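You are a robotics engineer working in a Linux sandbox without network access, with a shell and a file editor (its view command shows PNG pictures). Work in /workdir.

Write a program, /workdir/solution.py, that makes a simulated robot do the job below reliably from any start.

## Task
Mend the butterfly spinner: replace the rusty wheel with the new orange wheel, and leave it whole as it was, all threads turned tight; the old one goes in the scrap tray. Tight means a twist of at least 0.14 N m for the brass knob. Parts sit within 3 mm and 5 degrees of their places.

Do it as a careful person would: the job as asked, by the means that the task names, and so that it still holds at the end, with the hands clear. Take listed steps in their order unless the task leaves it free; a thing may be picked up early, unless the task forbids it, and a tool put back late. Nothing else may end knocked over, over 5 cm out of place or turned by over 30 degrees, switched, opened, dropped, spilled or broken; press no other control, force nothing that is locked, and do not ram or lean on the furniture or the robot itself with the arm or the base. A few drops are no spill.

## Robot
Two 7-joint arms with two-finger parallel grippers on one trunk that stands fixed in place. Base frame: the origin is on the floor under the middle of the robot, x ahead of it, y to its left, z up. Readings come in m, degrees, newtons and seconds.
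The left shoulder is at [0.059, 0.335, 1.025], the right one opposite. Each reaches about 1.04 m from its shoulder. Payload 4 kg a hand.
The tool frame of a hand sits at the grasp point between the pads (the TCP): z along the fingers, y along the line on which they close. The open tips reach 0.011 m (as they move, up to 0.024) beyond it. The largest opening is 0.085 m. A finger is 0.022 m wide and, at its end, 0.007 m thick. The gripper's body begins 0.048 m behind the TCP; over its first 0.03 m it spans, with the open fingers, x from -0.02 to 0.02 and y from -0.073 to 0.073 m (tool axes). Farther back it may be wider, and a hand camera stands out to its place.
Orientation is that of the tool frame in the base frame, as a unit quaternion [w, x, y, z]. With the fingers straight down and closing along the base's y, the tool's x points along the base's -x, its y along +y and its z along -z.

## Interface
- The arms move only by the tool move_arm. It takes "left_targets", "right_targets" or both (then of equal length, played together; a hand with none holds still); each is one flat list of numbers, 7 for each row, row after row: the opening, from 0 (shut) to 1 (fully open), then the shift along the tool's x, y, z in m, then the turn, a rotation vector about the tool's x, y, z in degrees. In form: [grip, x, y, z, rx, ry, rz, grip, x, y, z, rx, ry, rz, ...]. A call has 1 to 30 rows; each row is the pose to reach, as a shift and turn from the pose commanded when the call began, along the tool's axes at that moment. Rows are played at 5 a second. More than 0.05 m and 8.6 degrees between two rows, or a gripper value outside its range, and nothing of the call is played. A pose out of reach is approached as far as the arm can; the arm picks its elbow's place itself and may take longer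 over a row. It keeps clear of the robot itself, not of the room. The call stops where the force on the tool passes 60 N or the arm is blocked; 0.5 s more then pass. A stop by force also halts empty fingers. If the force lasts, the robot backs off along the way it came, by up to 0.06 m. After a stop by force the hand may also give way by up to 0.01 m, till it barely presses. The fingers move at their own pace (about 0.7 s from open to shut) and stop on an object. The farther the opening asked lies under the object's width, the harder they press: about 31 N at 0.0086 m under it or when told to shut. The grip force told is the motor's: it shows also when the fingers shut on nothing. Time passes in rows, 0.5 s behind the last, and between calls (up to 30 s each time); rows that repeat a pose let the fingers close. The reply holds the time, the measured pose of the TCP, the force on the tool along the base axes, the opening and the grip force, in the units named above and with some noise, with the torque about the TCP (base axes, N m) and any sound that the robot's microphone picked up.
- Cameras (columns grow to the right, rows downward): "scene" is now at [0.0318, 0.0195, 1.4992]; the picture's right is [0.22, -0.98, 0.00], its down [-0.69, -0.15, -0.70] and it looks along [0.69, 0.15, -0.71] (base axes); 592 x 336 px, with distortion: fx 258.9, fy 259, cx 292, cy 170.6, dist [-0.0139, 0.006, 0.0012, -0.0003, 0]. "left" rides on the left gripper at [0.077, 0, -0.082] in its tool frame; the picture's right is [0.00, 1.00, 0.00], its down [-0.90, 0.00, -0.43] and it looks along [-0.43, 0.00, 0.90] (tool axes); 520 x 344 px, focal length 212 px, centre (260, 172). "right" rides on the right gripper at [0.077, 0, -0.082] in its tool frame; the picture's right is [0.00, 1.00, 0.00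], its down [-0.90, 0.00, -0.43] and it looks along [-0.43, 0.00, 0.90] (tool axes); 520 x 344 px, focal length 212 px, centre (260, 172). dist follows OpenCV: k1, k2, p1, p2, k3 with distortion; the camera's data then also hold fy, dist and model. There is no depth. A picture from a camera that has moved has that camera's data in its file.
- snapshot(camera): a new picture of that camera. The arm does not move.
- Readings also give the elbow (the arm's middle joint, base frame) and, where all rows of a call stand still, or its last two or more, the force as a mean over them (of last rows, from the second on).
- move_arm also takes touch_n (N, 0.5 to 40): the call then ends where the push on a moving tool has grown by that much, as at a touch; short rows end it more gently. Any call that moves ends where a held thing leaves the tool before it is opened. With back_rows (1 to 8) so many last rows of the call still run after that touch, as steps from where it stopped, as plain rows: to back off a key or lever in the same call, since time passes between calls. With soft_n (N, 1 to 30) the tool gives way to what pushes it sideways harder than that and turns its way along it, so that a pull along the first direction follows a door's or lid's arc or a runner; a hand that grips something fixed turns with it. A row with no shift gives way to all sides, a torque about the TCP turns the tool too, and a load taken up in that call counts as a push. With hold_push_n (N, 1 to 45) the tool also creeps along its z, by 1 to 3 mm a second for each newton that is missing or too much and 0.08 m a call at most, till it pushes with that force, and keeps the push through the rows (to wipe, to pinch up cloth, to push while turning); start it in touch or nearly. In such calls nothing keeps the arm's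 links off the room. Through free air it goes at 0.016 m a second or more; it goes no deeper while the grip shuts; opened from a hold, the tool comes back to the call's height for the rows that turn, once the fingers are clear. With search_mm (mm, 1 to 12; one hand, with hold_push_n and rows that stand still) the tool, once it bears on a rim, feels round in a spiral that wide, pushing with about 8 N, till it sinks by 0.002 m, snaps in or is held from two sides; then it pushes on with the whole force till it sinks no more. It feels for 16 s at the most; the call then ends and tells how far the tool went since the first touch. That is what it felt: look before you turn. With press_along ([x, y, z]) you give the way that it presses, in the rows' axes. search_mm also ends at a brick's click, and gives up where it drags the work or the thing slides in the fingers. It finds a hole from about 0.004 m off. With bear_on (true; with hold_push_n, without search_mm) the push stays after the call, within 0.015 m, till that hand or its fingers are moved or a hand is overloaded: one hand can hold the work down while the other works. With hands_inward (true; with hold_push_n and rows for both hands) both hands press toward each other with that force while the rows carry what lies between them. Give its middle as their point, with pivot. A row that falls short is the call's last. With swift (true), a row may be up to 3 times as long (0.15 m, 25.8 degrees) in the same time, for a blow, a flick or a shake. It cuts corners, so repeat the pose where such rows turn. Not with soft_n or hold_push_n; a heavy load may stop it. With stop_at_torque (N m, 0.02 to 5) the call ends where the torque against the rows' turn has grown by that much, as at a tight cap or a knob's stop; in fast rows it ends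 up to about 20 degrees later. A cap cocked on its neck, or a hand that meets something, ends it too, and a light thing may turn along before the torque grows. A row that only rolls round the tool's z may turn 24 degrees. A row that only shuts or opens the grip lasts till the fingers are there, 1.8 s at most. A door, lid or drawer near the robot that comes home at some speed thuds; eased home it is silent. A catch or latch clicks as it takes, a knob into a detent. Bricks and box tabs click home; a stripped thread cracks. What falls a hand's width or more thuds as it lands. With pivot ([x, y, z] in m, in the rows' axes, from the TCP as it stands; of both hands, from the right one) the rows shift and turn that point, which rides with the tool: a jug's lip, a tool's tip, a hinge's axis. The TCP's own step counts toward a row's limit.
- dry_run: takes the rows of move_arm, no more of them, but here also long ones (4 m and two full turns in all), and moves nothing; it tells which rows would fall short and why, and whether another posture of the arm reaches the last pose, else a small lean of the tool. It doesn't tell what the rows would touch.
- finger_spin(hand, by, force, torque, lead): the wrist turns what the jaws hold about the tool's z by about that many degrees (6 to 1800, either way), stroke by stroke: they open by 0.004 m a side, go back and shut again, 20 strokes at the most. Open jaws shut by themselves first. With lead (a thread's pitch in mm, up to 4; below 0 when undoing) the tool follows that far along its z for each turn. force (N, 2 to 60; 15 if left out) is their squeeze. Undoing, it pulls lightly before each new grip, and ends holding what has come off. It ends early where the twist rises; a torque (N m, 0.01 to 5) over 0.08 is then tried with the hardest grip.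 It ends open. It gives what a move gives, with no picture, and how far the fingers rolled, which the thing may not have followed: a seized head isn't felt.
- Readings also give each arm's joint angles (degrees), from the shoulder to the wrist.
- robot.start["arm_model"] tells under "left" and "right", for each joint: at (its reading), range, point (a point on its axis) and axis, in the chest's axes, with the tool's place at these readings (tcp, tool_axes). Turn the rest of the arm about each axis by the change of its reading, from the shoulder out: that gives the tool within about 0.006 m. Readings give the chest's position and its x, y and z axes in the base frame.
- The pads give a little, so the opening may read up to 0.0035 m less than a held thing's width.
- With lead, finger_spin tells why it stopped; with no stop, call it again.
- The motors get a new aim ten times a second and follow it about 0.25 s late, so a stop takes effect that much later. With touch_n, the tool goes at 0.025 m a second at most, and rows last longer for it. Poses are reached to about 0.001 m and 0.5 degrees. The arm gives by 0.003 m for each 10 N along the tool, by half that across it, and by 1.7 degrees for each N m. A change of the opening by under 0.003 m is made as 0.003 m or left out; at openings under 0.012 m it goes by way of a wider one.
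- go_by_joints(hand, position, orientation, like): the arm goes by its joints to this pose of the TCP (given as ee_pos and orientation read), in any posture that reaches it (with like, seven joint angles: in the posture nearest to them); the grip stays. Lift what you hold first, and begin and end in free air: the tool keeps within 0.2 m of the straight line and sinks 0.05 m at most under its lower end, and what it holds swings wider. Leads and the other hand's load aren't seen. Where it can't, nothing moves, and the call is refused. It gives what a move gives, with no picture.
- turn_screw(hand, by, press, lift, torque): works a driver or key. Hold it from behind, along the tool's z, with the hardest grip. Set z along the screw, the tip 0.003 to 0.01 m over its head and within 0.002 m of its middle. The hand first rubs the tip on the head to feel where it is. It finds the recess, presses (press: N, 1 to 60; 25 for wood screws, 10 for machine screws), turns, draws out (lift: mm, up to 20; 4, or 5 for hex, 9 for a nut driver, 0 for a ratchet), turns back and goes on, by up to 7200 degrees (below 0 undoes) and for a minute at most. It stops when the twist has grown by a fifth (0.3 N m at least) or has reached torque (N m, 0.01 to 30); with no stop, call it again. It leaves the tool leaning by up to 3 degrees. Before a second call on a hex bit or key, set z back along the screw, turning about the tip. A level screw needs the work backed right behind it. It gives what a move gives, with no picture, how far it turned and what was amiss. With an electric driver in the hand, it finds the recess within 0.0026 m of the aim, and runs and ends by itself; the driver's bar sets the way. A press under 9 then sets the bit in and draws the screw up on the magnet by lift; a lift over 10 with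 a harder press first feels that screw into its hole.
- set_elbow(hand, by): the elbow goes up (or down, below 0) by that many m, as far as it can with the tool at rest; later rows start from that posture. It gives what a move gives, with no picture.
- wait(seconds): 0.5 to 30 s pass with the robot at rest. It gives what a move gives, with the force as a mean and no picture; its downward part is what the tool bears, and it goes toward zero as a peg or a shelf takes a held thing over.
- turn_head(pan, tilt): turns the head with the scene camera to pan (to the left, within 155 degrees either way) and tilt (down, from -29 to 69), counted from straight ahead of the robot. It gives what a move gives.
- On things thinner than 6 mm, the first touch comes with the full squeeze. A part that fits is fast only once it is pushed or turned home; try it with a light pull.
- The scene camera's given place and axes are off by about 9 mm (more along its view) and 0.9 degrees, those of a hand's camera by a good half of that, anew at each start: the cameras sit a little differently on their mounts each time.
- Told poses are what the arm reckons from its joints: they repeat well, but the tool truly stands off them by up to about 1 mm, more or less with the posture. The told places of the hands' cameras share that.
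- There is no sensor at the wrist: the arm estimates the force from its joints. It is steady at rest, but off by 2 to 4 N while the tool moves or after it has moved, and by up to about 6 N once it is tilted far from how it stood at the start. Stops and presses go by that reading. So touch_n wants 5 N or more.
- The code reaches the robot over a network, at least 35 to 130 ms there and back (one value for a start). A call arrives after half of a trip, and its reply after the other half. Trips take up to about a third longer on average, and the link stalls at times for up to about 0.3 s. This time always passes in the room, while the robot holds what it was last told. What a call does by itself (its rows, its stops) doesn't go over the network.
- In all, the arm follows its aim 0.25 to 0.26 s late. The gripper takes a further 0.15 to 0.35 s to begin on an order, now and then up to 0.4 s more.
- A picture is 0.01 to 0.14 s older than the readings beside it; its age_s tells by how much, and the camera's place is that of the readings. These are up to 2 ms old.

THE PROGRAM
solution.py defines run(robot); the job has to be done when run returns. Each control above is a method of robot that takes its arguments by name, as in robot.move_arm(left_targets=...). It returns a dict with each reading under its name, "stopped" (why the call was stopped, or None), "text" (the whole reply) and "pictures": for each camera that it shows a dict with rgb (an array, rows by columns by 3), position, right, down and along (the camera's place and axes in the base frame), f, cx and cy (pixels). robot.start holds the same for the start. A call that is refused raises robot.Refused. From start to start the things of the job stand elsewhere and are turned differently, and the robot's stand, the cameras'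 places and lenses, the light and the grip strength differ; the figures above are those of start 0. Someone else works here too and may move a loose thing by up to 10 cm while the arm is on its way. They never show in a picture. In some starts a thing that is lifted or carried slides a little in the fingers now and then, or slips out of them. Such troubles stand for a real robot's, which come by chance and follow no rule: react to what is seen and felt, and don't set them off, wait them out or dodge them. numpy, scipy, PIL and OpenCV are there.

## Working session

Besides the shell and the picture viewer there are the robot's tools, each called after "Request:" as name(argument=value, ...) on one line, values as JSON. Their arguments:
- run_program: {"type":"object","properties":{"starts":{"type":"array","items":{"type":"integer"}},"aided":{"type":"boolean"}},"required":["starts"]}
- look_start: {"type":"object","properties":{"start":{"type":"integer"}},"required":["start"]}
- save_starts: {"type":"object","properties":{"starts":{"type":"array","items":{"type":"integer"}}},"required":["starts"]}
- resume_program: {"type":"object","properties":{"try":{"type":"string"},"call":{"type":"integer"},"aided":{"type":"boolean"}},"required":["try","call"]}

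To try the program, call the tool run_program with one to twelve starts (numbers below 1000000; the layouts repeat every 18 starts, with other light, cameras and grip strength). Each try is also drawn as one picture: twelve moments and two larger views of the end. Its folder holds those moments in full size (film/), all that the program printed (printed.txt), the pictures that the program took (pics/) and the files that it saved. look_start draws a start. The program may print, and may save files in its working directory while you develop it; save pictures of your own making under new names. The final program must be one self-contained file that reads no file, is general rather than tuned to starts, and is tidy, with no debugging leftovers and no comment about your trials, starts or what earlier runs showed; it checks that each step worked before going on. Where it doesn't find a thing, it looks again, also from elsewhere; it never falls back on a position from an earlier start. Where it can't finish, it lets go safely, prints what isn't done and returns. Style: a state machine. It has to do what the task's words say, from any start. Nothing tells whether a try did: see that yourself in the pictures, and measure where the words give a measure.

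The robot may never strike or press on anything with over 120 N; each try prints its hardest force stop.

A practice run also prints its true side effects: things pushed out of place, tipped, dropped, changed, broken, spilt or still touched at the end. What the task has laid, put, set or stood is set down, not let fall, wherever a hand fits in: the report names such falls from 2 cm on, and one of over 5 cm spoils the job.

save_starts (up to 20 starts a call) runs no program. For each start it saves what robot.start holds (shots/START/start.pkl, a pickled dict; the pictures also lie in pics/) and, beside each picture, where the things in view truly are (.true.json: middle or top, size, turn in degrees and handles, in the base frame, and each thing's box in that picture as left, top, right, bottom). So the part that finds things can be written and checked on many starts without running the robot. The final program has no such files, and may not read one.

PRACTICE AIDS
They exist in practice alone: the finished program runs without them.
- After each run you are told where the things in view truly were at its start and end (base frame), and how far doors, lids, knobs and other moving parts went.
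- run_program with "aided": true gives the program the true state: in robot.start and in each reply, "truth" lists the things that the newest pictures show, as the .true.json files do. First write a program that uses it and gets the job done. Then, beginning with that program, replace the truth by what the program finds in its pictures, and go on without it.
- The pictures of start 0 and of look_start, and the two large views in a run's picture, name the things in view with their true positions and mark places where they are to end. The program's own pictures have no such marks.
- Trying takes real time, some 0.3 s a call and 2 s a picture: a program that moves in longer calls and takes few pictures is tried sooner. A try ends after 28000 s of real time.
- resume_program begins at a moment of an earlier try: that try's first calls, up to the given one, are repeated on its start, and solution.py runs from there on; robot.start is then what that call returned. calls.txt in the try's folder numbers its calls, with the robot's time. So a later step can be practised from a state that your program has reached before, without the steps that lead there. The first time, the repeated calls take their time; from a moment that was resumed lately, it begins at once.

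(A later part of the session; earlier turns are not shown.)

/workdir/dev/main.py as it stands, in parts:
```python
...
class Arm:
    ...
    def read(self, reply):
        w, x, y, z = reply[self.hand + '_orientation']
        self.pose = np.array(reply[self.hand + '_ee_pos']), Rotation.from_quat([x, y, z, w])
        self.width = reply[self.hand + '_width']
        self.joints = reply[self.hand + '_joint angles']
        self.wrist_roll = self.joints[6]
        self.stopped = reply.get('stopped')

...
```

```bash
cd /workdir && sed -n 420,820p dev/main.py
```

```text
            scores.append(cv2.filter2D(mask, -1, shape / shape.sum())[near])
        direction = np.ptp(np.max(scores, 1))
        if direction < (0.15 if part is KNOB else 0.25):
            return middle, UP
        cos, sin = unit(KNOB_TILT_ON_BALL if part is KNOB and direction < 0.31 else 90)
        way, place = np.unravel_index(np.argmax(scores), np.shape(scores))
        return middle + at(offsets[near][place], 0), at(sin * unit(azimuths[way]), cos)


def find_in_space(views, part, points):
    """The point at which the views agree on a part's body, and the axis of a wheel, or None."""
    body = np.mean([view.patches(part.tint, part.radius, points) for view in views], 0)
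    if not part.wings:
        return (points[body.argmax()], UP) if body.max() > 0.35 else None
    ranks = np.argsort(-body)[:5000]
    ranks = ranks[np.sort(np.unique(np.rint(points[ranks] / 0.012), axis=0, return_index=True)[1])[:60]]
    tilts = np.mgrid[-70:71:7, -70:71:7, 0:1].reshape(3, -1).T
    turns = Rotation.from_rotvec(tilts[distance(tilts, 0) <= 70], degrees=True).as_matrix()
    ring = np.einsum('tij,wj->twi', turns, at(WING_RADIUS * unit(np.arange(0, 360, 8)), WING_HEIGHT - part.length / 2))
    wings = np.mean([view.patches(part.wings, 0.02, points[ranks, None, None] + ring) for view in views], 0)
    score = wings.reshape(len(ranks), len(turns), 3, -1).mean(2).max(2) + body[ranks, None]
    hub, turn = np.unravel_index(score.argmax(), score.shape)
    return (points[ranks[hub]], turns[turn, :, 2]) if score[hub, turn] - body[ranks[hub]] > 0.3 else None


# ---------------------------------------------------------------- moving

def row(opening, shift=(0, 0, 0), turn=(0, 0, 0)):
    return [float(x) for x in (min(opening / FULL_OPENING, 1), *shift, *turn)]


class Arm:
    """One arm. Rows count from the commanded pose, which is tracked here as aim."""

    def __init__(self, robot, hand):
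        self.robot, self.hand = robot, hand
        self.read(robot.start)
        self.opening = FULL_OPENING
        self.aim, self.doubt = self.pose, 0.0

    def read(self, reply):
        w, x, y, z = reply[self.hand + '_orientation']
        self.pose = np.array(reply[self.hand + '_ee_pos']), Rotation.from_quat([x, y, z, w])
        self.width = reply[self.hand + '_width']
        self.joints = reply[self.hand + '_joint angles']
        self.wrist_roll = self.joints[6]
        self.stopped = reply.get('stopped')

    def restart(self):
        """After a stop the commanded pose is the measured one."""
        self.aim, self.doubt = self.pose, 0.001 ** 2

    def play(self, rows, **options):
        reply = self.robot.move_arm(**{self.hand + '_targets': sum(rows, [])}, **options)
        self.read(reply)
        last = rows[-1]
        place, turn = self.aim
        self.opening = last[0] * FULL_OPENING
        self.aim = place + turn.apply(last[1:4]), turn * Rotation.from_rotvec(last[4:], degrees=True)
        self.doubt += (0.005 * np.linalg.norm(last[1:4])) ** 2
        if not self.stopped and 'out of reach' in reply['text'] and distance(self.pose[0], self.aim[0]) > 0.004:
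            self.stopped = 'out of reach'
        if self.stopped or 'search_mm' in options:
            self.restart()

    def go(self, *poses, opening=None, stride=0.048, **options):
        """Goes through the poses along straight lines."""
        opening = self.opening if opening is None else opening
        path, (place, turn) = [], self.aim
        for next_place, next_turn in poses:
            swing = (turn.inv() * next_turn).as_rotvec(degrees=True)
            count = int(max(distance(place, next_place) / stride, np.linalg.norm(swing) / 8.3)) + 1
            path += [(place + (next_place - place) * share, turn * Rotation.from_rotvec(swing * share, degrees=True))
                     for share in np.arange(1, count + 1) / count]
            place, turn = next_place, next_turn
        for first in range(0, len(path), 30):
            origin, back = self.aim[0], self.aim[1].inv()
            self.play([row(opening, back.apply(place - origin), (back * turn).as_rotvec(degrees=True))
                       for place, turn in path[first:first + 30]], **options)
            if self.stopped:
                return

    def go_by_joints(self, pose, like):
        x, y, z, w = pose[1].as_quat()
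        self.read(self.robot.go_by_joints(hand=self.hand, position=pose[0].tolist(), orientation=[w, x, y, z],
                                          like=like))
        self.restart()

    def twisted(self):
        """Whether the shoulder or the wrist has swung over to its far side, where joints run out of range."""
        return self.joints[1] < 0 or self.joints[5] < -10

    def points_down(self):
        return self.aim[1].apply(UP)[2] < -0.99

    def settle(self):
        """In free air the measured pose tells about the commanded one."""
        gain = self.doubt / (self.doubt + 0.00035 ** 2)
        self.aim = self.aim[0] + gain * (self.pose[0] - self.aim[0]), self.aim[1]
        self.doubt *= 1 - gain

    def raised(self, rise):
        return self.aim[0] + rise * UP, self.aim[1]

    def set_fingers(self, opening):
        self.play([row(opening)])

    def roll(self, angle, advance=0.0, opening=None, **options):
        """Sets the fingers, then rolls about the tool's axis and advances along it."""
        opening = self.opening if opening is None else opening
        count = int(max(abs(angle) / 23.5, abs(advance) / 0.0005)) + 1
        first = 0 if opening != self.opening else 1
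        self.play([row(opening, (0, 0, advance * k / count), (0, 0, angle * k / count))
                   for k in range(first, count + 1)], **options)


# ---------------------------------------------------------------- the job

class State(Enum):
    SURVEY = auto()
    GAUGE = auto()
    INSPECT = auto()
    UNSCREW = auto()
    TAKE = auto()
    PARK = auto()
    SCRAP = auto()
    FETCH = auto()
    THREAD = auto()
    ALIGN = auto()
    SCREW = auto()
    TIGHTEN = auto()
    RECOVER = auto()
    RESCUE = auto()
    DONE = auto()


@dataclass
class Grip:
    place: np.ndarray
    turn: Rotation
    stands: bool    # whether the part will stand when it is set down
    lean: float     # of the hand then
    gap: float
    cost: float


class Mender:
    """The state machine: each state is the method of its name and returns the next state."""

    def __init__(self, robot):
        self.robot = robot
        self.arm = Arm(robot, 'left')
        self.view = self.white = None
        self.mount, self.table = np.zeros(6), TABLE_GUESS
        self.free = np.zeros(GRID.shape[:2], bool)
        self.rod = self.tray = None
        self.stack = list(AS_FOUND)     # what is on the rod, from below
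        self.places = {}                # where the parts that are off the rod were last seen
        self.strays = []                # those of them that have to be sought and stood up
        self.failed_grips = []          # the hand's turns with which the last of these could not be taken
        self.held = self.wanted = None
        self.lean = 0                   # of the hand while the held part is upright
        self.rod_heading = None         # the hand's heading that puts the held part on the right way round
        self.yaws, self.yaw_errors, self.extra_turns = {}, {}, {}
        self.thread_length = self.turned = 0
        self.scrapped = self.tight = False
        self.fetches = 0                # of the wanted part, since it was last wanted anew or stood up

    def run(self):
        state, setbacks = State.SURVEY, Counter()
        for _ in range(MOST_STEPS):
            try:
                state = getattr(self, state.name.lower())()
            except (Setback, self.robot.Refused) as trouble:
                print(f'{state.name}: {trouble}')
                setbacks[str(trouble)[:60]] += 1
                state = State.RECOVER
            if state is State.DONE or MOST_REPEATS in setbacks.values():
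                break
        self.finish()

    # ------------------------------------------------------------ shared steps

    def lose(self, part, why):
        if part not in self.strays:
            self.strays.append(part)
        raise Setback(f'the {part.name} {why}')

    def check(self):
        """Raises where the held part is gone."""
        if self.held and self.arm.width < self.held.width / 2:
            part, self.held = self.held, None
            self.lose(part, 'slipped out of the fingers')

    def check_stop(self):
        """Raises where a move that should have run through did not."""
        stopped = self.arm.stopped
        if stopped:
            self.arm.read(self.robot.wait(seconds=0.7))
        self.check()
        if stopped:
            raise Setback(f'the arm stopped: {stopped}')

    def move(self, *poses, **options):
        self.arm.go(*poses, **options)
        self.check_stop()
        self.arm.settle()

    def feel(self, *poses, force=6):
        """Moves slowly and tells whether it touched something on the way."""
        self.arm.go(*poses, stride=0.005, touch_n=force)
        self.check()
        return bool(self.arm.stopped)

    def search(self):
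        """Lets the held part feel its way down onto the rod."""
        down = self.arm.aim[1].inv().apply(-UP).tolist()
        self.arm.play([row(0)] * 5, hold_push_n=8, search_mm=2, press_along=down)
        self.check()

    def roll(self, angle, **options):
        self.arm.roll(angle, **options)
        self.check_stop()

    def look(self):
        """Takes a picture; with an empty hand, it also renews the map of the free table."""
        picture = self.robot.snapshot(camera='left')['pictures']['left']
        view = self.view = View(picture, self.mount, self.table, self.white)
        self.white = view.white
        if not self.held:
            place, turn = self.arm.pose
            fingers = view.project(place + turn.apply([0.011, 0, 0.024]))[1] - 12
            u, v = np.moveaxis(view.pixels(GRID, 0), -1, 0)
            shown = (u > 3) & (u < picture['rgb'].shape[1] - 4) & (v > 3) & (v < fingers)
            self.free[shown] = view.bare_table()[shown]
        return view

    def look_from(self, xy, height, heading, lean=LOOK_LEAN):
        """Goes over the spinner's top with the empty hand and looks down with open fingers."""
        rise = look_pose(xy, self.table + LOOK_HEIGHT, heading, lean)[0][2] - self.arm.aim[0][2]
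        if rise > 0.02 and self.arm.opening < FULL_OPENING:
            self.move(self.arm.raised(min(rise, 0.06)))
        self.move(look_pose(xy, self.table + height, heading, lean), opening=FULL_OPENING)
        return self.look()

    def look_at(self, xy):
        """Looks at a place of the table from nearly over it."""
        heading = easy_heading(xy)
        short = max(distance(xy, SHOULDER[:2]) - 0.84, 0.05)
        return self.look_from(xy - short * unit(heading), LOOK_HEIGHT, heading)

    def unwind(self):
        """Brings the arm into its easy posture, high over the table."""
        pose = look_pose(SURVEY_PLACES[0], self.table + SURVEY_HEIGHT, 0, 25)
        if self.arm.aim[0][2] < pose[0][2] - 0.01:
            self.arm.go(pose)
            if self.arm.stopped:
                self.arm.go(self.arm.raised(pose[0][2] - self.arm.aim[0][2]))
        try:
            self.arm.go_by_joints(pose, EASY_POSTURE)
        except self.robot.Refused:
            self.move(pose)
        self.check()

    def underside(self):
        """Where the middle of the held part's underside should be, with its height over the table."""
        place, turn = self.arm.pose
        point = place + turn.apply(hold_point(self.held, self.lean))
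        return point[:2], point[2] - self.table

    def carry(self, xy, heading, height=CARRY_HEIGHT):
        """Takes the held part up, over the rod's tip to this place, and down to a height."""
        over, goal = (hold_pose(self.held, xy, self.table + z, heading, self.lean) for z in (CARRY_HEIGHT, height))
        rise = over[0][2] - self.arm.aim[0][2]
        self.move(*[self.arm.raised(rise)] * int(rise > 0.003), over, *[goal] * (height < CARRY_HEIGHT))

    def close_on(self, part, lean, tolerance=0.003):
        self.arm.set_fingers(0)
        if abs(self.arm.width - part.width) > tolerance:
            self.arm.set_fingers(max(self.arm.width, part.width) + 0.016)
            raise Setback(f'the fingers did not close on the {part.name}')
        self.held, self.lean = part, lean

    def grasp(self, part, xy, height, heading):
        """Comes down round a part from just over it and shuts the fingers."""
        if self.feel(hold_pose(part, xy, self.table + height, heading), force=9):
            raise Setback(f'the fingers met something on the way to the {part.name}')
        self.close_on(part, part.lean)

    def grasp_on_rod(self, part, heading):
        self.move(hold_pose(part, self.rod, self.table + CARRY_HEIGHT, heading), opening=part.width + 0.016)
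        self.move(hold_pose(part, self.rod, self.table + part.seat + 0.02, heading), stride=0.025)
        self.grasp(part, self.rod, part.seat, heading)

    def release(self):
        self.held = None
        self.arm.set_fingers(self.arm.width + 0.016)

    def leave_rod(self):
        """Draws the open fingers up along the rod."""
        rise = self.table + CARRY_HEIGHT + 0.03 - self.arm.aim[0][2]
        self.move(self.arm.raised(max(rise, 0.01)), stride=0.03)

    def set_down(self, xy, height, heading):
        """Lowers the held part till it stands, lets go, and looks at where it is."""
        part = self.held
        self.carry(xy, heading, 0.042)
        touched = self.feel(hold_pose(part, xy, self.table + height - 0.012, heading, self.lean), force=5)
        if not touched or self.underside()[1] > height + 0.022:
            self.free[distance(GRID, xy) < 0.06] = False
            raise Setback(f'there is no place for the {part.name} here')
        self.release()
        self.places[part] = xy
        return self.locate(part, height)

    def unlike(self, part, xy):
        """Whether places are clear of the other parts that could be taken for this one."""
        clear = np.ones(np.shape(xy)[:-1], bool)
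        for other, place in self.places.items():
            if other is not part and {part, other} == {RUSTY, ORANGE}:
                clear &= distance(xy, place) > 0.09
            elif other is not part and other.tint == part.tint:
                clear &= distance(xy, place) > 0.025
        return clear

    def locate(self, part, bottom=0.0):
        """Finds a part near where it was last seen."""
        view, away = self.look_at(self.places[part]), distance(GRID, self.places[part])
        allowed = (away < 0.14) & (distance(GRID, self.rod) > 0.1) & self.unlike(part, GRID)
        if part.wings:
            found = view.find_wheel(part, bottom, allowed)
        else:
            found = view.find_small(part, allowed * (1 - 3 * away))
        if found is None:
            self.lose(part, 'is not where it was')
        self.places[part] = found
        return found

    def seek(self, part):
        """The middle and the axis of a part that may lie anywhere and anyhow, or None."""
        views = [self.look_from(place, SURVEY_HEIGHT, 0) for place in SURVEY_PLACES]
        places = GRID[(GRID[..., 0] > 0.42) & (distance(GRID, SHOULDER[:2]) < 1) & self.unlike(part, GRID)]
        off_rod = distance(places, self.rod)
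        layers = []
        for height in np.arange(0.007, 0.16, 0.003):
            if part.wings:
                possible = (height < 0.05) | (off_rod < 0.13)
            else:
                possible = (height < 0.022) | (off_rod < (FOOT_RADIUS if height < 0.04 else 0.005))
            if part is KNOB and height < THREAD_START:
                possible &= off_rod > 0.022
            layers.append(at(places[possible], self.table + height))
        points = np.vstack(layers)
        found = find_in_space(views, part, points)
        if found:
            views.append(self.look_at(found[0][:2]))
            found = find_in_space(views, part, points[distance(points, found[0]) < 0.04])
        return views[-1].lie(part, found[0]) if found and not part.wings else found

    def spinner_columns(self, stack):
        """What the hand has to clear of the spinner with this stack."""
        wheels = [(*self.rod, part.span - 0.005, part.seat + WHEEL_HEIGHT) for part in stack if part.wings]
        return [(*self.rod, FOOT_RADIUS, FOOT_HEIGHT), (*self.rod, 0.012, ROD_TIP), *wheels]

    def columns(self, part, stack):
        """The spinner and the other parts, which the hand should clear on its way to a part."""
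        others = [(*place, other.span - 0.02, WHEEL_HEIGHT if other.wings else other.length)
                  for other, place in self.places.items() if other is not part]
        return self.spinner_columns(stack) + others

    def wheels_on_rod(self):
        return any(part.wings for part in self.stack)

    def tangled(self, part):
        """Whether a wheel on the table reaches under those on the rod."""
        return part.wings and self.wheels_on_rod() and distance(self.places[part], self.rod) < 0.17

    def parking_place(self, part, lean):
        """The free place with the most room for the part and the hand, near the spinner where there are several."""
        room = cv2.distanceTransform(self.free.astype(np.uint8), cv2.DIST_L2, 5) * CELL
        places, room = GRID[::2, ::2].reshape(-1, 2), room[::2, ::2].ravel()
        margins = [room - part.span - 0.01, distance(places, self.rod) - part.span - 0.11]
        margins += [leeway(hold_pose(part, places, self.table, easy_heading(places), each), self.table,
                           self.columns(part, MENDED)) for each in {lean, part.lean}]
        taken = {other: place for other, place in self.places.items() if other is not part}
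        if not part.wings and BLUE in self.stack:
            taken[BLUE] = self.parking_place(BLUE, BLUE.lean)
        margins += [distance(places, place) - part.span - other.span for other, place in taken.items()]
        return places[np.argmax(np.minimum(np.min(margins, 0), 0.02) - 0.02 * distance(places, self.rod))]

    def headings(self, part, xy, yaw):
        """The hand's heading for taking a part from the table, and the one that then suits it at the rod."""
        turns = np.arange(-60, 61)
        picks = easy_heading(xy) + turns
        rod_turns = np.zeros(len(turns))
        if part in self.yaws:
            rod_turns = wrap(self.yaws[part] - yaw + picks - easy_heading(self.rod), 120)
        gaps = leeway(hold_pose(part, xy, self.table, picks), self.table, self.columns(part, self.stack))
        if gaps.max() < 0 or self.tangled(part):
            self.lose(part, 'is hard to get at')
        best = np.argmin((turns / 35) ** 2 + (rod_turns / 30) ** 2 + (np.maximum(0.012 - gaps, 0) / 0.004) ** 2)
```

```bash
cd /workdir && sed -n 820,1209p dev/main.py
```

```text
        best = np.argmin((turns / 35) ** 2 + (rod_turns / 30) ** 2 + (np.maximum(0.012 - gaps, 0) / 0.004) ** 2)
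        return picks[best], easy_heading(self.rod) + np.clip(rod_turns[best], -35, 35)

    def best_grip(self, part, middle, axis, by_ends=False):
        """The best way to take a part as it lies: across its axis, or by its ends, which only moves it."""
        if by_ends:
            middle, axis = middle + axis * (KNOB_HEIGHT - KNOB.length) / 2 * (part is KNOB), np.cross(UP, axis)
        steepest = 50 if part.wings else 130
        spins, leans = np.mgrid[0:360:6, -steepest:steepest + 1:5].reshape(2, -1)
        tilt = Rotation.align_vectors([axis], [UP])[0]
        places, turns = hold_pose(part, np.zeros(2), -part.length / 2, spins, leans)
        places, turns = middle + tilt.apply(places), tilt * turns
        tips = (hand_balls((places, turns))[:, :4, 2] - HAND[:4, 3]).min(1)
        lifts = np.maximum(self.table + 0.002 - tips, 0)
        # Tips that are lifted clear of the table go forward too, so that the pads still cover the part.
        fingers = turns.apply(UP)
        places += lifts[:, None] * at(fingers, 1)
        slants = np.abs(turns.apply([0, 1, 0])[:, 2])
        gaps = np.where(slants < 0.25, leeway((places, turns), self.table, self.spinner_columns(self.stack)), -1)
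        crowding = np.clip(0.01 - leeway((places, turns), self.table, self.columns(part, self.stack)), 0, 0.02)
        swings = (turns * tool_turn(easy_heading(middle[:2]), 25).inv()).magnitude()
        standing_leans = np.clip(leans, *STANDING_LEANS)
        left_tilted = np.abs(leans - standing_leans)
        stands = (left_tilted <= 35) & (not by_ends)
        cost = np.where(stands, (np.maximum(left_tilted - 15, 0) / 10) ** 2, 10 if by_ends else 14)
        cost += (np.maximum(0.01 - gaps, 0) / 0.003) ** 2 + (crowding / 0.008) ** 2 + (lifts / 0.01) ** 2
        cost += (slants / 0.2) ** 2 + (np.maximum(0.7 + fingers[:, 2], 0) / 0.15) ** 2
        cost += (swings / 1.5) ** 2 + (swings / 1.6) ** 4
        for failed in self.failed_grips:
            cost += 4 * ((turns * failed.inv()).magnitude() < 0.6)
        k = cost.argmin()
        return Grip(places[k], turns[k], stands[k], standing_leans[k] * stands[k], gaps[k], cost[k])

    def reach_for(self, part, place, turn):
        """Brings the open fingers round a stray part: down from above, and the last of the way along themselves."""
        start = place - turn.apply([0, 0, 0.03])
        self.move((at(start, max(self.table + CARRY_HEIGHT, start[2]) + 0.03), turn), opening=part.width + 0.022)
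        self.move((start + 0.03 * UP, turn), stride=0.025)
        if self.feel((start, turn), (place, turn), force=8):
            if distance(self.arm.pose[0], place) > 0.012:
                raise Setback(f'the fingers met something on the way to the {part.name}')
            self.move(self.arm.raised(0.002))

    def make_room(self, trouble):
        """The state that takes the spinner further apart, as long as there are wheels on it."""
        if not self.wheels_on_rod():
            raise Setback(trouble)
        return State.UNSCREW if KNOB in self.stack else State.TAKE

    def thread_holds(self):
        """Tries the held knob with a light pull; where it follows, it ends lifted off the rod."""
        slack, level = self.arm.aim, self.arm.pose[0][2]
        for pose in (self.arm.raised(0.003 + max(level - slack[0][2], 0)), slack):
            self.arm.go(pose, stride=0.002)
            self.check()
            if self.arm.pose[0][2] > level + 0.0007:
                self.arm.go(self.arm.raised(0.012), stride=0.002, touch_n=7)
                self.check()
                return self.arm.pose[0][2] < level + 0.005
        return True

    def find_tip(self):
        """Lowers the held knob at place after place round the rod, till its bore drops over the tip."""
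        place, turn = self.arm.aim
        over, down = (place[2] - CARRY_HEIGHT + height for height in (ROD_TIP + 0.006, THREAD_START - 0.004))
        shifts = [(0, 0), *0.0017 * unit(np.arange(0, 360, 60)), (0, 0), *0.0032 * unit(np.arange(0, 360, 30))]
        highest = 0
        for shift in shifts:
            self.feel(*((at(self.rod + shift, z), turn) for z in (over, down)))
            highest = max(highest, self.underside()[1])
            if self.underside()[1] < max(THREAD_START + 0.0014, highest - 0.002):
                self.feel((at(self.arm.aim[0], down), turn), force=8)
                return
            self.move((at(self.arm.aim[0], over), turn))
        raise Setback('the knob does not go on the rod')

    def check_knob(self):
        """Raises where fingers that should be round the knob are closer together than it is wide."""
        if self.arm.width < KNOB.width - 0.003:
            raise Setback('the knob is not between the fingers')

    def wind(self, way):
        """Rolls the wrist back for a full stroke the given way."""
        self.roll(-way * STROKE / 2 - self.arm.wrist_roll, opening=0 if self.held else KNOB.width + 0.013)

    # ------------------------------------------------------------ states

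    def survey(self):
        """Clears the right hand away and finds the spinner, the new wheel and the tray."""
        if self.view is None:
            Arm(self.robot, 'right').go((RIGHT_HAND_ASIDE, tool_turn(180, 0)))
        self.unwind()
        near = distance(GRID, SHOULDER[:2]) < 0.95
        self.rod = wheel = self.tray = None
        for place in SURVEY_PLACES:
            view = self.look_from(place, SURVEY_HEIGHT, 0, 25)
            if self.rod is None:
                self.rod = view.find_wheel(BLUE, BLUE.seat, near)
            if self.tray is None:
                self.tray = view.find_tray(near, least=0.85)
            if wheel is None and self.rod is not None:
                wheel = view.find_wheel(ORANGE, 0, near & (distance(GRID, self.rod) > 0.12))
            if wheel is not None and self.tray is not None:
                self.places[ORANGE] = wheel
                return State.GAUGE
        raise Setback('the spinner, the new wheel and the tray were not all found')

    def gauge(self):
        """Measures the spinner, the way its wheels stand, and the camera's mount."""
        darkness = []
        for turn in (-22, 22, 0, 0, -35, 0, 11, -11):
            view = self.look_from(self.rod, LOOK_HEIGHT, easy_heading(self.rod) + turn)
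            darkness.append(view.tint('dark'))
            # Only the fingers are dark in every picture.
            found = view.calibrate(np.min(darkness, 0), self.arm.pose, self.rod) if len(darkness) > 2 else None
            if found is None:
                continue
            self.rod = found[1]
            if distance(view.position[:2], self.rod) < 0.012:
                self.mount, _, self.table = found
                self.yaws = {ORANGE: view.wheel_yaw(RUSTY, self.rod, RUSTY.seat),
                             BLUE: view.wheel_yaw(BLUE, self.rod, BLUE.seat)}
                return State.UNSCREW
        raise Setback('the spinner could not be measured')

    def inspect(self):
        """Looks down the rod, checks what is on it, and picks the next step."""
        if self.arm.twisted():
            self.unwind()
        for reach in (0.006, 0.03, 0.12, 0.006):
            view = self.look_from(self.rod, LOOK_HEIGHT, easy_heading(self.rod))
            found = view.foot(self.rod, reach)
            self.rod = self.rod if found is None else found
            if found is not None and distance(view.position[:2], found) < 0.015:
                break
        else:
            raise Setback('the foot of the spinner is not to be seen')
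        if self.strays:
            return State.RESCUE
        if self.stack and not view.on_rod(self.stack[-1], self.rod):
            self.lose(self.stack.pop(), 'is not on the rod')
        self.yaw_errors = {part: wrap(yaw - view.wheel_yaw(part, self.rod, part.seat), 120)
                           for part, yaw in self.yaws.items() if part in self.stack}
        return self.next_step()

    def next_step(self):
        for part, proper in zip(self.stack, MENDED):
            on_top = part is self.stack[-1]
            askew = abs(self.yaw_errors.get(part, 0)) > (2 if on_top else 3.8)
            if askew and on_top:
                return State.ALIGN
            if askew or part is not proper:
                return State.UNSCREW if KNOB in self.stack else State.TAKE
        if not self.scrapped or len(self.stack) < len(MENDED):
            wanted = MENDED[len(self.stack)] if self.scrapped else RUSTY
            self.wanted, self.fetches = wanted, self.fetches * (wanted is self.wanted)
            return State.FETCH
        return State.DONE if self.tight else State.UNSCREW

    def unscrew(self):
        """Undoes the knob stroke by stroke till it follows a pull."""
        self.tight = False
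        heading = easy_heading(self.rod) - 10
        self.move(hold_pose(KNOB, self.rod, self.table + KNOB.seat + 0.002, heading), opening=FULL_OPENING)
        for stroke in range(1, 12):
            self.wind(-1)
            self.arm.set_fingers(0)
            if abs(self.arm.width - KNOB.width) > 0.003:
                raise Setback('the fingers did not close on the knob')
            self.roll(-STROKE, advance=-PITCH * STROKE / 360)
            if not self.thread_holds():
                break
        else:
            raise Setback('the knob does not come off')
        self.held, self.lean = self.stack.pop(), KNOB.lean
        self.thread_length = max(self.thread_length, (stroke - 1) * STROKE)
        self.roll(-self.arm.wrist_roll)
        return State.PARK

    def take(self):
        """Lifts the top part off the rod."""
        part, heading = self.stack[-1], easy_heading(self.rod)
        self.grasp_on_rod(part, heading)
        self.stack.pop()
        self.move(self.arm.raised(CARRY_HEIGHT - part.seat), stride=0.02)
        return State.SCRAP if part is RUSTY else State.PARK

    def park(self):
        """Sets the held part down on a free place of the table."""
        place = self.parking_place(self.held, self.lean)
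        self.set_down(place, 0, easy_heading(place))
        return State.INSPECT

    def scrap(self):
        """Sets the rusty wheel down in the middle of the tray."""
        for short in (0.05, 0.09, 0.13):
            aimed = self.tray
            self.carry(aimed - short * unit(easy_heading(aimed)), easy_heading(aimed))
            found = self.look().find_tray(distance(GRID, aimed) < 0.2)
            if found is not None:
                self.tray = found
                if distance(found, aimed) < 0.03:
                    break
        else:
            raise Setback('the tray is not to be seen')
        place = self.set_down(self.tray, TRAY_FLOOR, easy_heading(self.tray))
        found = self.view.find_tray(distance(GRID, self.tray) < 0.2)
        self.tray = self.tray if found is None else found
        self.scrapped = distance(place, self.tray) < 0.04
        return State.INSPECT

    def fetch(self):
        """Finds the wanted part on the table and takes it."""
        part = self.wanted
        self.fetches += 1
        if self.fetches > 3:
            self.lose(part, 'does not come to its place the usual way')
        rough = self.locate(part)
        yaw = 0
        if part.wings:
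            hub = self.view.body(part, rough, 0, 0.012)
            rough = rough if hub is None else hub
            yaw = self.view.wheel_yaw(part, rough, 0)
        heading, self.rod_heading = self.headings(part, rough, yaw)
        self.move(look_pose(rough, self.table + CLOSE_HEIGHT, heading), opening=part.width + 0.02)
        view = self.look()
        if not part.wings and view.lie(part, at(rough, self.table + part.outline))[1] is not UP:
            self.lose(part, 'lies on its side')
        middle = view.body(part, rough, 0, 0.01)
        if middle is None:
            raise Setback(f'the {part.name} does not stand where it was seen')
        self.move(hold_pose(part, middle, self.table + 0.028, heading), opening=part.width + 0.016)
        self.grasp(part, middle, 0, heading)
        del self.places[part]
        return State.SCRAP if part is RUSTY else State.SCREW if part is KNOB else State.THREAD

    def thread(self):
        """Lines the held part's bore up with the rod and lowers it to its seat."""
        part, heading = self.held, self.rod_heading
        self.carry(self.rod, heading)
        for _ in range(3):
            view = self.look()
            expected, height = self.underside()
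            middle = view.body(part, expected, height, 0.008, least_seen=0.28)
            rod = view.foot(self.rod)
            if middle is None or rod is None or distance(middle, expected) > 0.005:
                break
            self.rod, aim = rod, rod + expected - middle
            seated = hold_pose(part, aim, self.table + part.seat - 0.003, heading)
            self.feel(hold_pose(part, aim, self.table + ROD_TIP + 0.006, heading), seated, force=7)
            for feel_round in (False, True):
                if part.seat + 0.009 < self.underside()[1] < ROD_TIP - 0.003:
                    if feel_round:
                        self.search()
                    self.feel((at(self.arm.aim[0], seated[0][2]), seated[1]), force=10)
            if self.underside()[1] < part.seat + 0.009:
                self.release()
                self.stack.append(part)
                self.leave_rod()
                return State.INSPECT
            self.move(self.arm.raised(CARRY_HEIGHT - self.underside()[1]), stride=0.02)
        raise Setback(f'the {part.name} does not go on the rod')

    def align(self):
        """Turns the top wheel on the rod to the way that it stood, with the fingers between its wires."""
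        part, easy = self.stack[-1], easy_heading(self.rod)
        error = self.yaw_errors[part]
        # Half of a small error that an earlier turn has left is added to the later ones.
        left_over = part in self.extra_turns and abs(error) < 20
        extra = self.extra_turns[part] = np.clip(self.extra_turns[part] + error / 2, -20, 20) if left_over else 0
        turn = np.clip(error, -40, 40)
        heading = easy - turn / 2 + wrap(self.yaws[part] - error + turn / 2 - easy, 60)
        self.grasp_on_rod(part, heading)
        self.stack.pop()
        self.move(*(hold_pose(part, self.rod, self.table + part.seat + 0.002, heading + swing)
                    for swing in (0, turn + extra)))
        self.feel(self.arm.raised(-0.003))
        self.release()
        self.stack.append(part)
        self.leave_rod()
        return State.INSPECT

    def screw(self):
        """Sets the knob on the rod's tip and runs it most of the way down the thread."""
        self.carry(self.rod, easy_heading(self.rod) - 10)
        if self.look().foot(self.rod) is None:
            raise Setback('the foot of the spinner is not where it was')
        self.wind(1)
        self.find_tip()
        self.arm.roll(STROKE, advance=0.0015 + PITCH * STROKE / 360, stop_at_torque=0.4)
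        self.check()
        jammed = self.arm.stopped
        if not self.thread_holds():
            raise Setback('the thread of the knob did not catch')
        self.release()
        self.stack.append(KNOB)
        if jammed:
            raise Setback('the knob jams at the start of its thread')
        self.turned = STROKE
        while self.turned <= self.thread_length - 2 * STROKE and not self.arm.stopped:
            self.wind(1)
            before = self.arm.wrist_roll
            self.arm.roll(STROKE, advance=PITCH * STROKE / 360, opening=0, stop_at_torque=0.4)
            self.check_knob()
            self.turned += self.arm.wrist_roll - before if self.arm.stopped else STROKE
        self.roll(-self.arm.wrist_roll, opening=KNOB.width + 0.013)
        return State.TIGHTEN

    def tighten(self):
        """Turns the knob home, till it bears the torque without giving way."""
        for _ in range(6):
            reply = self.robot.finger_spin(hand='left', by=720, force=20, torque=TIGHT, lead=1000 * PITCH)
            self.arm.read(reply)
            self.arm.restart()
            self.check_knob()
            self.turned += reply['fingers rolled']
            if 'rose to the torque' in (reply['stopped'] or '') and abs(reply['fingers rolled']) < 10:
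                break
        else:
            raise Setback('the knob does not get tight')
        self.tight = self.turned > self.thread_length - 400
        self.arm.set_fingers(FULL_OPENING)
        self.roll(-self.arm.wrist_roll)
        return State.INSPECT

    def recover(self):
        """Gets the hand free after a setback, and the arm back into its easy posture."""
        if not self.yaws:
            return State.SURVEY
        if self.arm.opening == 0 and not self.held:
            self.arm.set_fingers(self.arm.width + 0.016)
        rise = self.table + CARRY_HEIGHT + 0.04 - self.arm.aim[0][2]
        if rise > 0:
            self.arm.go(self.arm.raised(rise), stride=0.03)
        if self.arm.points_down():
            self.arm.roll(-self.arm.wrist_roll)
        self.unwind()
        return State.PARK if self.held else State.INSPECT

    def rescue(self):
        """Seeks the latest stray part and takes it as it lies; wheels that are in the way come off the rod first."""
        part, self.fetches = self.strays[-1], 0
        found = self.seek(part)
        if not found:
            return self.make_room(f'the {part.name} is nowhere to be seen')
        middle, axis = found
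        if distance(middle[:2], self.rod) < 0.008:
            self.places.pop(part, None)
            self.stack.append(self.strays.pop())
            return State.INSPECT
        self.places[part] = middle[:2]
        if part is RUSTY and distance(middle[:2], self.tray) < 0.03 and middle[2] < self.table + TRAY_RIM:
            self.strays.pop()
            self.scrapped = True
            return State.INSPECT
        grips = [self.best_grip(part, middle, axis)]
        if axis is not UP and not part.wings:
            grips.append(self.best_grip(part, middle, axis, by_ends=True))
            if part is not KNOB:
                grips.append(self.best_grip(part, middle, -axis))
        grip = min(grips, key=lambda grip: grip.cost)
        if grip.gap < (0 if self.wheels_on_rod() else -0.012) or self.tangled(part):
            return self.make_room(f'the {part.name} is out of reach')
        self.failed_grips.append(grip.turn)
        self.reach_for(part, grip.place, grip.turn)
        self.close_on(part, grip.lean, tolerance=0.01)
        self.failed_grips.clear()
        del self.places[part]
        if grip.stands:
            self.strays.pop()
        self.move(self.arm.raised(self.table + CARRY_HEIGHT + part.span / 2 - middle[2]), stride=0.02)
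        return State.PARK

    def finish(self):
        """Leaves the hand empty and clear of everything, and tells how the job stands."""
        for _ in range(4):
            try:
                if self.recover() is not State.PARK:
                    break
                self.park()
            except (Setback, self.robot.Refused) as trouble:
                print(f'While clearing away: {trouble}')
        undone = [f'the {part.name} is not on the rod' for part in MENDED if part not in self.stack]
        undone += ['the rusty wheel is not in the tray'] * (not self.scrapped)
        undone += ['the knob is not tight'] * (not self.tight)
        print('Not done: ' + '; '.join(undone) + '.' if undone else 'The spinner is mended.')


def run(robot):
    Mender(robot).run()
```

```bash
cd /workdir && ls runs | tail -5; ls runs/$(ls runs | tail -1) | head -30; cat dev/lg.sh; cat dev/tail.py
```

```text
025_start20137
025_start20156
025_start20175
025_start20194
025_start20213
calls.txt
film
film.png
log.txt
pics
printed.txt
solution.py
views.pkl
#!/bin/bash
# lg.sh run from to
awk -v a=${2:-0} -v b=${3:-9999} '$1 ~ /^[0-9]+$/ {n=$1} n>=a && n<=b' runs/$1/log.txt | grep -v "^\['stopped" | sed "s/move_a p//; s/stopped in row//; s/; the commanded pose.*//; s/(left hand): the force on the tool changed by as much as was asked/TOUCH/; s/, /,/g; s/{'touch_n': \([0-9]*\)}/t\1/; s/  */ /g" | cut -c1-${4:-190}


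# ---- practice logging ----
import sys, pickle
_run = run
def run(robot):
    out = open('log.txt', 'w', buffering=1); views = []; last = {}
    def log(*a): print(*a, file=out)
    def rr(x, k=1, n=1): return np.round(np.array(x) * k, n).tolist()
    class Proxy:
        def __getattr__(s, name):
            f = getattr(robot, name)
            if name in ('start', 'Refused'): return f
            def g(**kw):
                rep = f(**kw); s.n = s.__dict__.get('n', 0) + 1
                if name == 'snapshot':
                    T = {t['name']: t for t in rep.get('truth', [])}
                    views.append(dict(tag=f'{s.n}', state=last.get('state'), pic=rep['pictures'][kw['camera']], p=M.arm.pose[0], R=M.arm.pose[1].as_matrix(), w=M.arm.width, truth=T, held=M.held and M.held.name, mount=M.mount, table=M.table, rod=M.rod, white=M.white))
                    pickle.dump(views, open('views.pkl', 'wb'))
                    ch = []
                    for n, t in T.items():
                        key = (tuple(t.get('centre', ())), t.get('yaw'), t.get('tilt'))
                        if last.get(n) != key: ch.append(f"{''.join(w[:4] for w in n.split()[-2:])} {rr(key[0], 1000, 0)} {key[1]} {key[2]}".replace('.0', '')); last[n] = key
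                    log(f'{s.n:4d}        pic', '; '.join(ch))
                else:
                    ex = [l for l in rep['text'].split('\n') if not l.startswith(('left_', 'right_', 'chest', 'head pan', 'time:', 'left joints allow', 'right joints allow', 'stopped'))]
                    o = {k: v for k, v in kw.items() if 'targets' not in k}
                    log(f"{s.n:4d} {rep['time']:6.1f} {name[:6]} p", rr(rep['left_ee_pos'], 1000), 'F', rep['left_wrist_force'], 'w', round(rep['left_width'] * 1000, 1), 'j', rr(rep['left_joint angles'], 1, 0).__repr__().replace('.0', ''), 'e', round(rep['left_elbow'][2], 2), o or '', (rep['stopped'] or '')[:130], [e[:170] for e in ex] or '')
                return rep
            return g
    M = Mender(Proxy())
    def spy(cls, name, show):
        f = getattr(cls, name)
        def g(s, *a, **k):
            r = f(s, *a, **k); log('            =', name, show(r, *a)); return r
        setattr(cls, name, g)
    mm = lambda r, *a: (a[0].name if a and hasattr(a[0], 'name') else '', None if r is None else rr(r, 1000))
    for n in ('foot', 'body', 'find_wheel', 'find_small', 'find_tray'): spy(View, n, mm)
    spy(View, 'wheel_yaw', lambda r, p, *a: (p.name, round(float(r), 1)))
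    spy(View, 'calibrate', lambda r, *a: r and (rr(r[0][:3], 1000), rr(np.degrees(r[0][3:]), 1, 2), rr(r[1], 1000), rr(r[2], 1000)))
    spy(Mender, 'headings', lambda r, *a: rr(r))
    spy(Mender, 'seek', lambda r, p: (p.name, r and rr(r[0], 1000, 0), r and rr(r[1], 1, 2)))
    spy(Mender, 'best_grip', lambda r, *a: ('z', rr(r.turn.apply([0, 0, 1]), 1, 2), 'y', rr(r.turn.apply([0, 1, 0]), 1, 2), 'lean', int(r.lean), int(r.stands), 'gap', rr(r.gap, 1000, 0), 'c', rr(r.cost)))
    for st in State:
        if st is not State.DONE:
            def wrapst(st=st, f=getattr(M, st.name.lower())):
                last['state'] = st.name; log('##', st.name, M.held and M.held.name or '')
                try: return f()
                except Exception as e: log('!!', repr(e)); raise
            setattr(M, st.name.lower(), wrapst)
    globals().get('experiment', Mender.run)(M) if 'experiment' not in globals() else experiment(M, log, views)
```

```bash
cd /workdir && for d in runs/025_*; do echo "$d align=$(grep -c '^## ALIGN' $d/log.txt) recover=$(grep -c '^## RECOVER' $d/log.txt) rescue=$(grep -c '^## RESCUE' $d/log.txt) unscrew=$(grep -c '^## UNSCREW' $d/log.txt) screw=$(grep -c '^## SCREW' $d/log.txt) calls=$(wc -l < $d/calls.txt) last=$(grep -E '^ *[0-9]+ +[0-9.]+ ' $d/log.txt | tail -1 | cut -c1-14)"; sed 's/^/     /' $d/printed.txt | cut -c1-150; done
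```

```text
runs/025_start20004 align=2 recover=2 rescue=1 unscrew=1 screw=1 calls=268 last= 268  562.5 go
     THREAD: the blue wheel slipped out of the fingers
     The spinner is mended.
runs/025_start20023 align=0 recover=1 rescue=0 unscrew=1 screw=1 calls=213 last= 213  486.4 go
     The spinner is mended.
runs/025_start20042 align=3 recover=1 rescue=0 unscrew=1 screw=1 calls=245 last= 245  511.9 go
     The spinner is mended.
runs/025_start20061 align=1 recover=1 rescue=0 unscrew=1 screw=1 calls=239 last= 239  512.4 go
     The spinner is mended.
runs/025_start20080 align=1 recover=1 rescue=0 unscrew=1 screw=1 calls=230 last= 230  544.0 go
     The spinner is mended.
runs/025_start20099 align=1 recover=1 rescue=0 unscrew=1 screw=1 calls=224 last= 224  499.5 go
     The spinner is mended.
runs/025_start20118 align=0 recover=1 rescue=0 unscrew=1 screw=1 calls=221 last= 221  526.9 go
     The spinner is mended.
runs/025_start20137 align=3 recover=1 rescue=0 unscrew=1 screw=1 calls=245 last= 245  539.7 go
     The spinner is mended.
runs/025_start20156 align=2 recover=1 rescue=0 unscrew=1 screw=1 calls=233 last= 233  515.5 go
     The spinner is mended.
runs/025_start20175 align=2 recover=1 rescue=0 unscrew=1 screw=1 calls=227 last= 227  568.4 go
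     The spinner is mended.
runs/025_start20194 align=0 recover=3 rescue=2 unscrew=1 screw=1 calls=252 last= 252  565.1 go
     PARK: the green bead slipped out of the fingers
     RESCUE: the fingers did not close on the green bead
     The spinner is mended.
runs/025_start20213 align=0 recover=2 rescue=0 unscrew=1 screw=1 calls=226 last= 226  511.8 go
     FETCH: the blue wheel does not stand where it was seen
     The spinner is mended.
```

```bash
cd /workdir && cp dev/main.py solution.py && python3 -c "import ast,sys; ast.parse(open('solution.py').read()); print('ok')" && grep -n "open(\|pickle\|truth" solution.py; cmp solution.py dev/main.py && echo same; grep -h "finger" runs/025_start20004/log.txt | cut -c1-400 | tail -5
```

```text
ok
same
!! Setback('the blue wheel slipped out of the fingers')
 260  529.1 finger p [642.9, 145.4, 894.4] F [-0.2, 0.2, -1.3] w 40.7 j [29, 49, 26, 62, -20, 72, -8] e 1.3 {'hand': 'left', 'by': 720, 'force': 20, 'torque': 0.3, 'lead': 1.0} the twist at the wrist rose to the torque asked for ['fingers rolled: 359.0', 'strokes: 5']
 261  541.7 finger p [642.5, 145.5, 894.3] F [0.6, 1.4, -0.1] w 42.5 j [27, 48, 22, 62, -17, 72, 6] e 1.3 {'hand': 'left', 'by': 720, 'force': 20, 'torque': 0.3, 'lead': 1.0} the twist at the wrist rose to the torque asked for ['fingers rolled: 13.0', 'strokes: 2']
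 262  553.2 finger p [642.5, 145.6, 894.3] F [0.7, 1.4, -1.6] w 41.0 j [27, 48, 20, 62, -16, 72, 9] e 1.3 {'hand': 'left', 'by': 720, 'force': 20, 'torque': 0.3, 'lead': 1.0} the twist at the wrist rose to the torque asked for ['fingers rolled: 1.0', 'strokes: 2']
```

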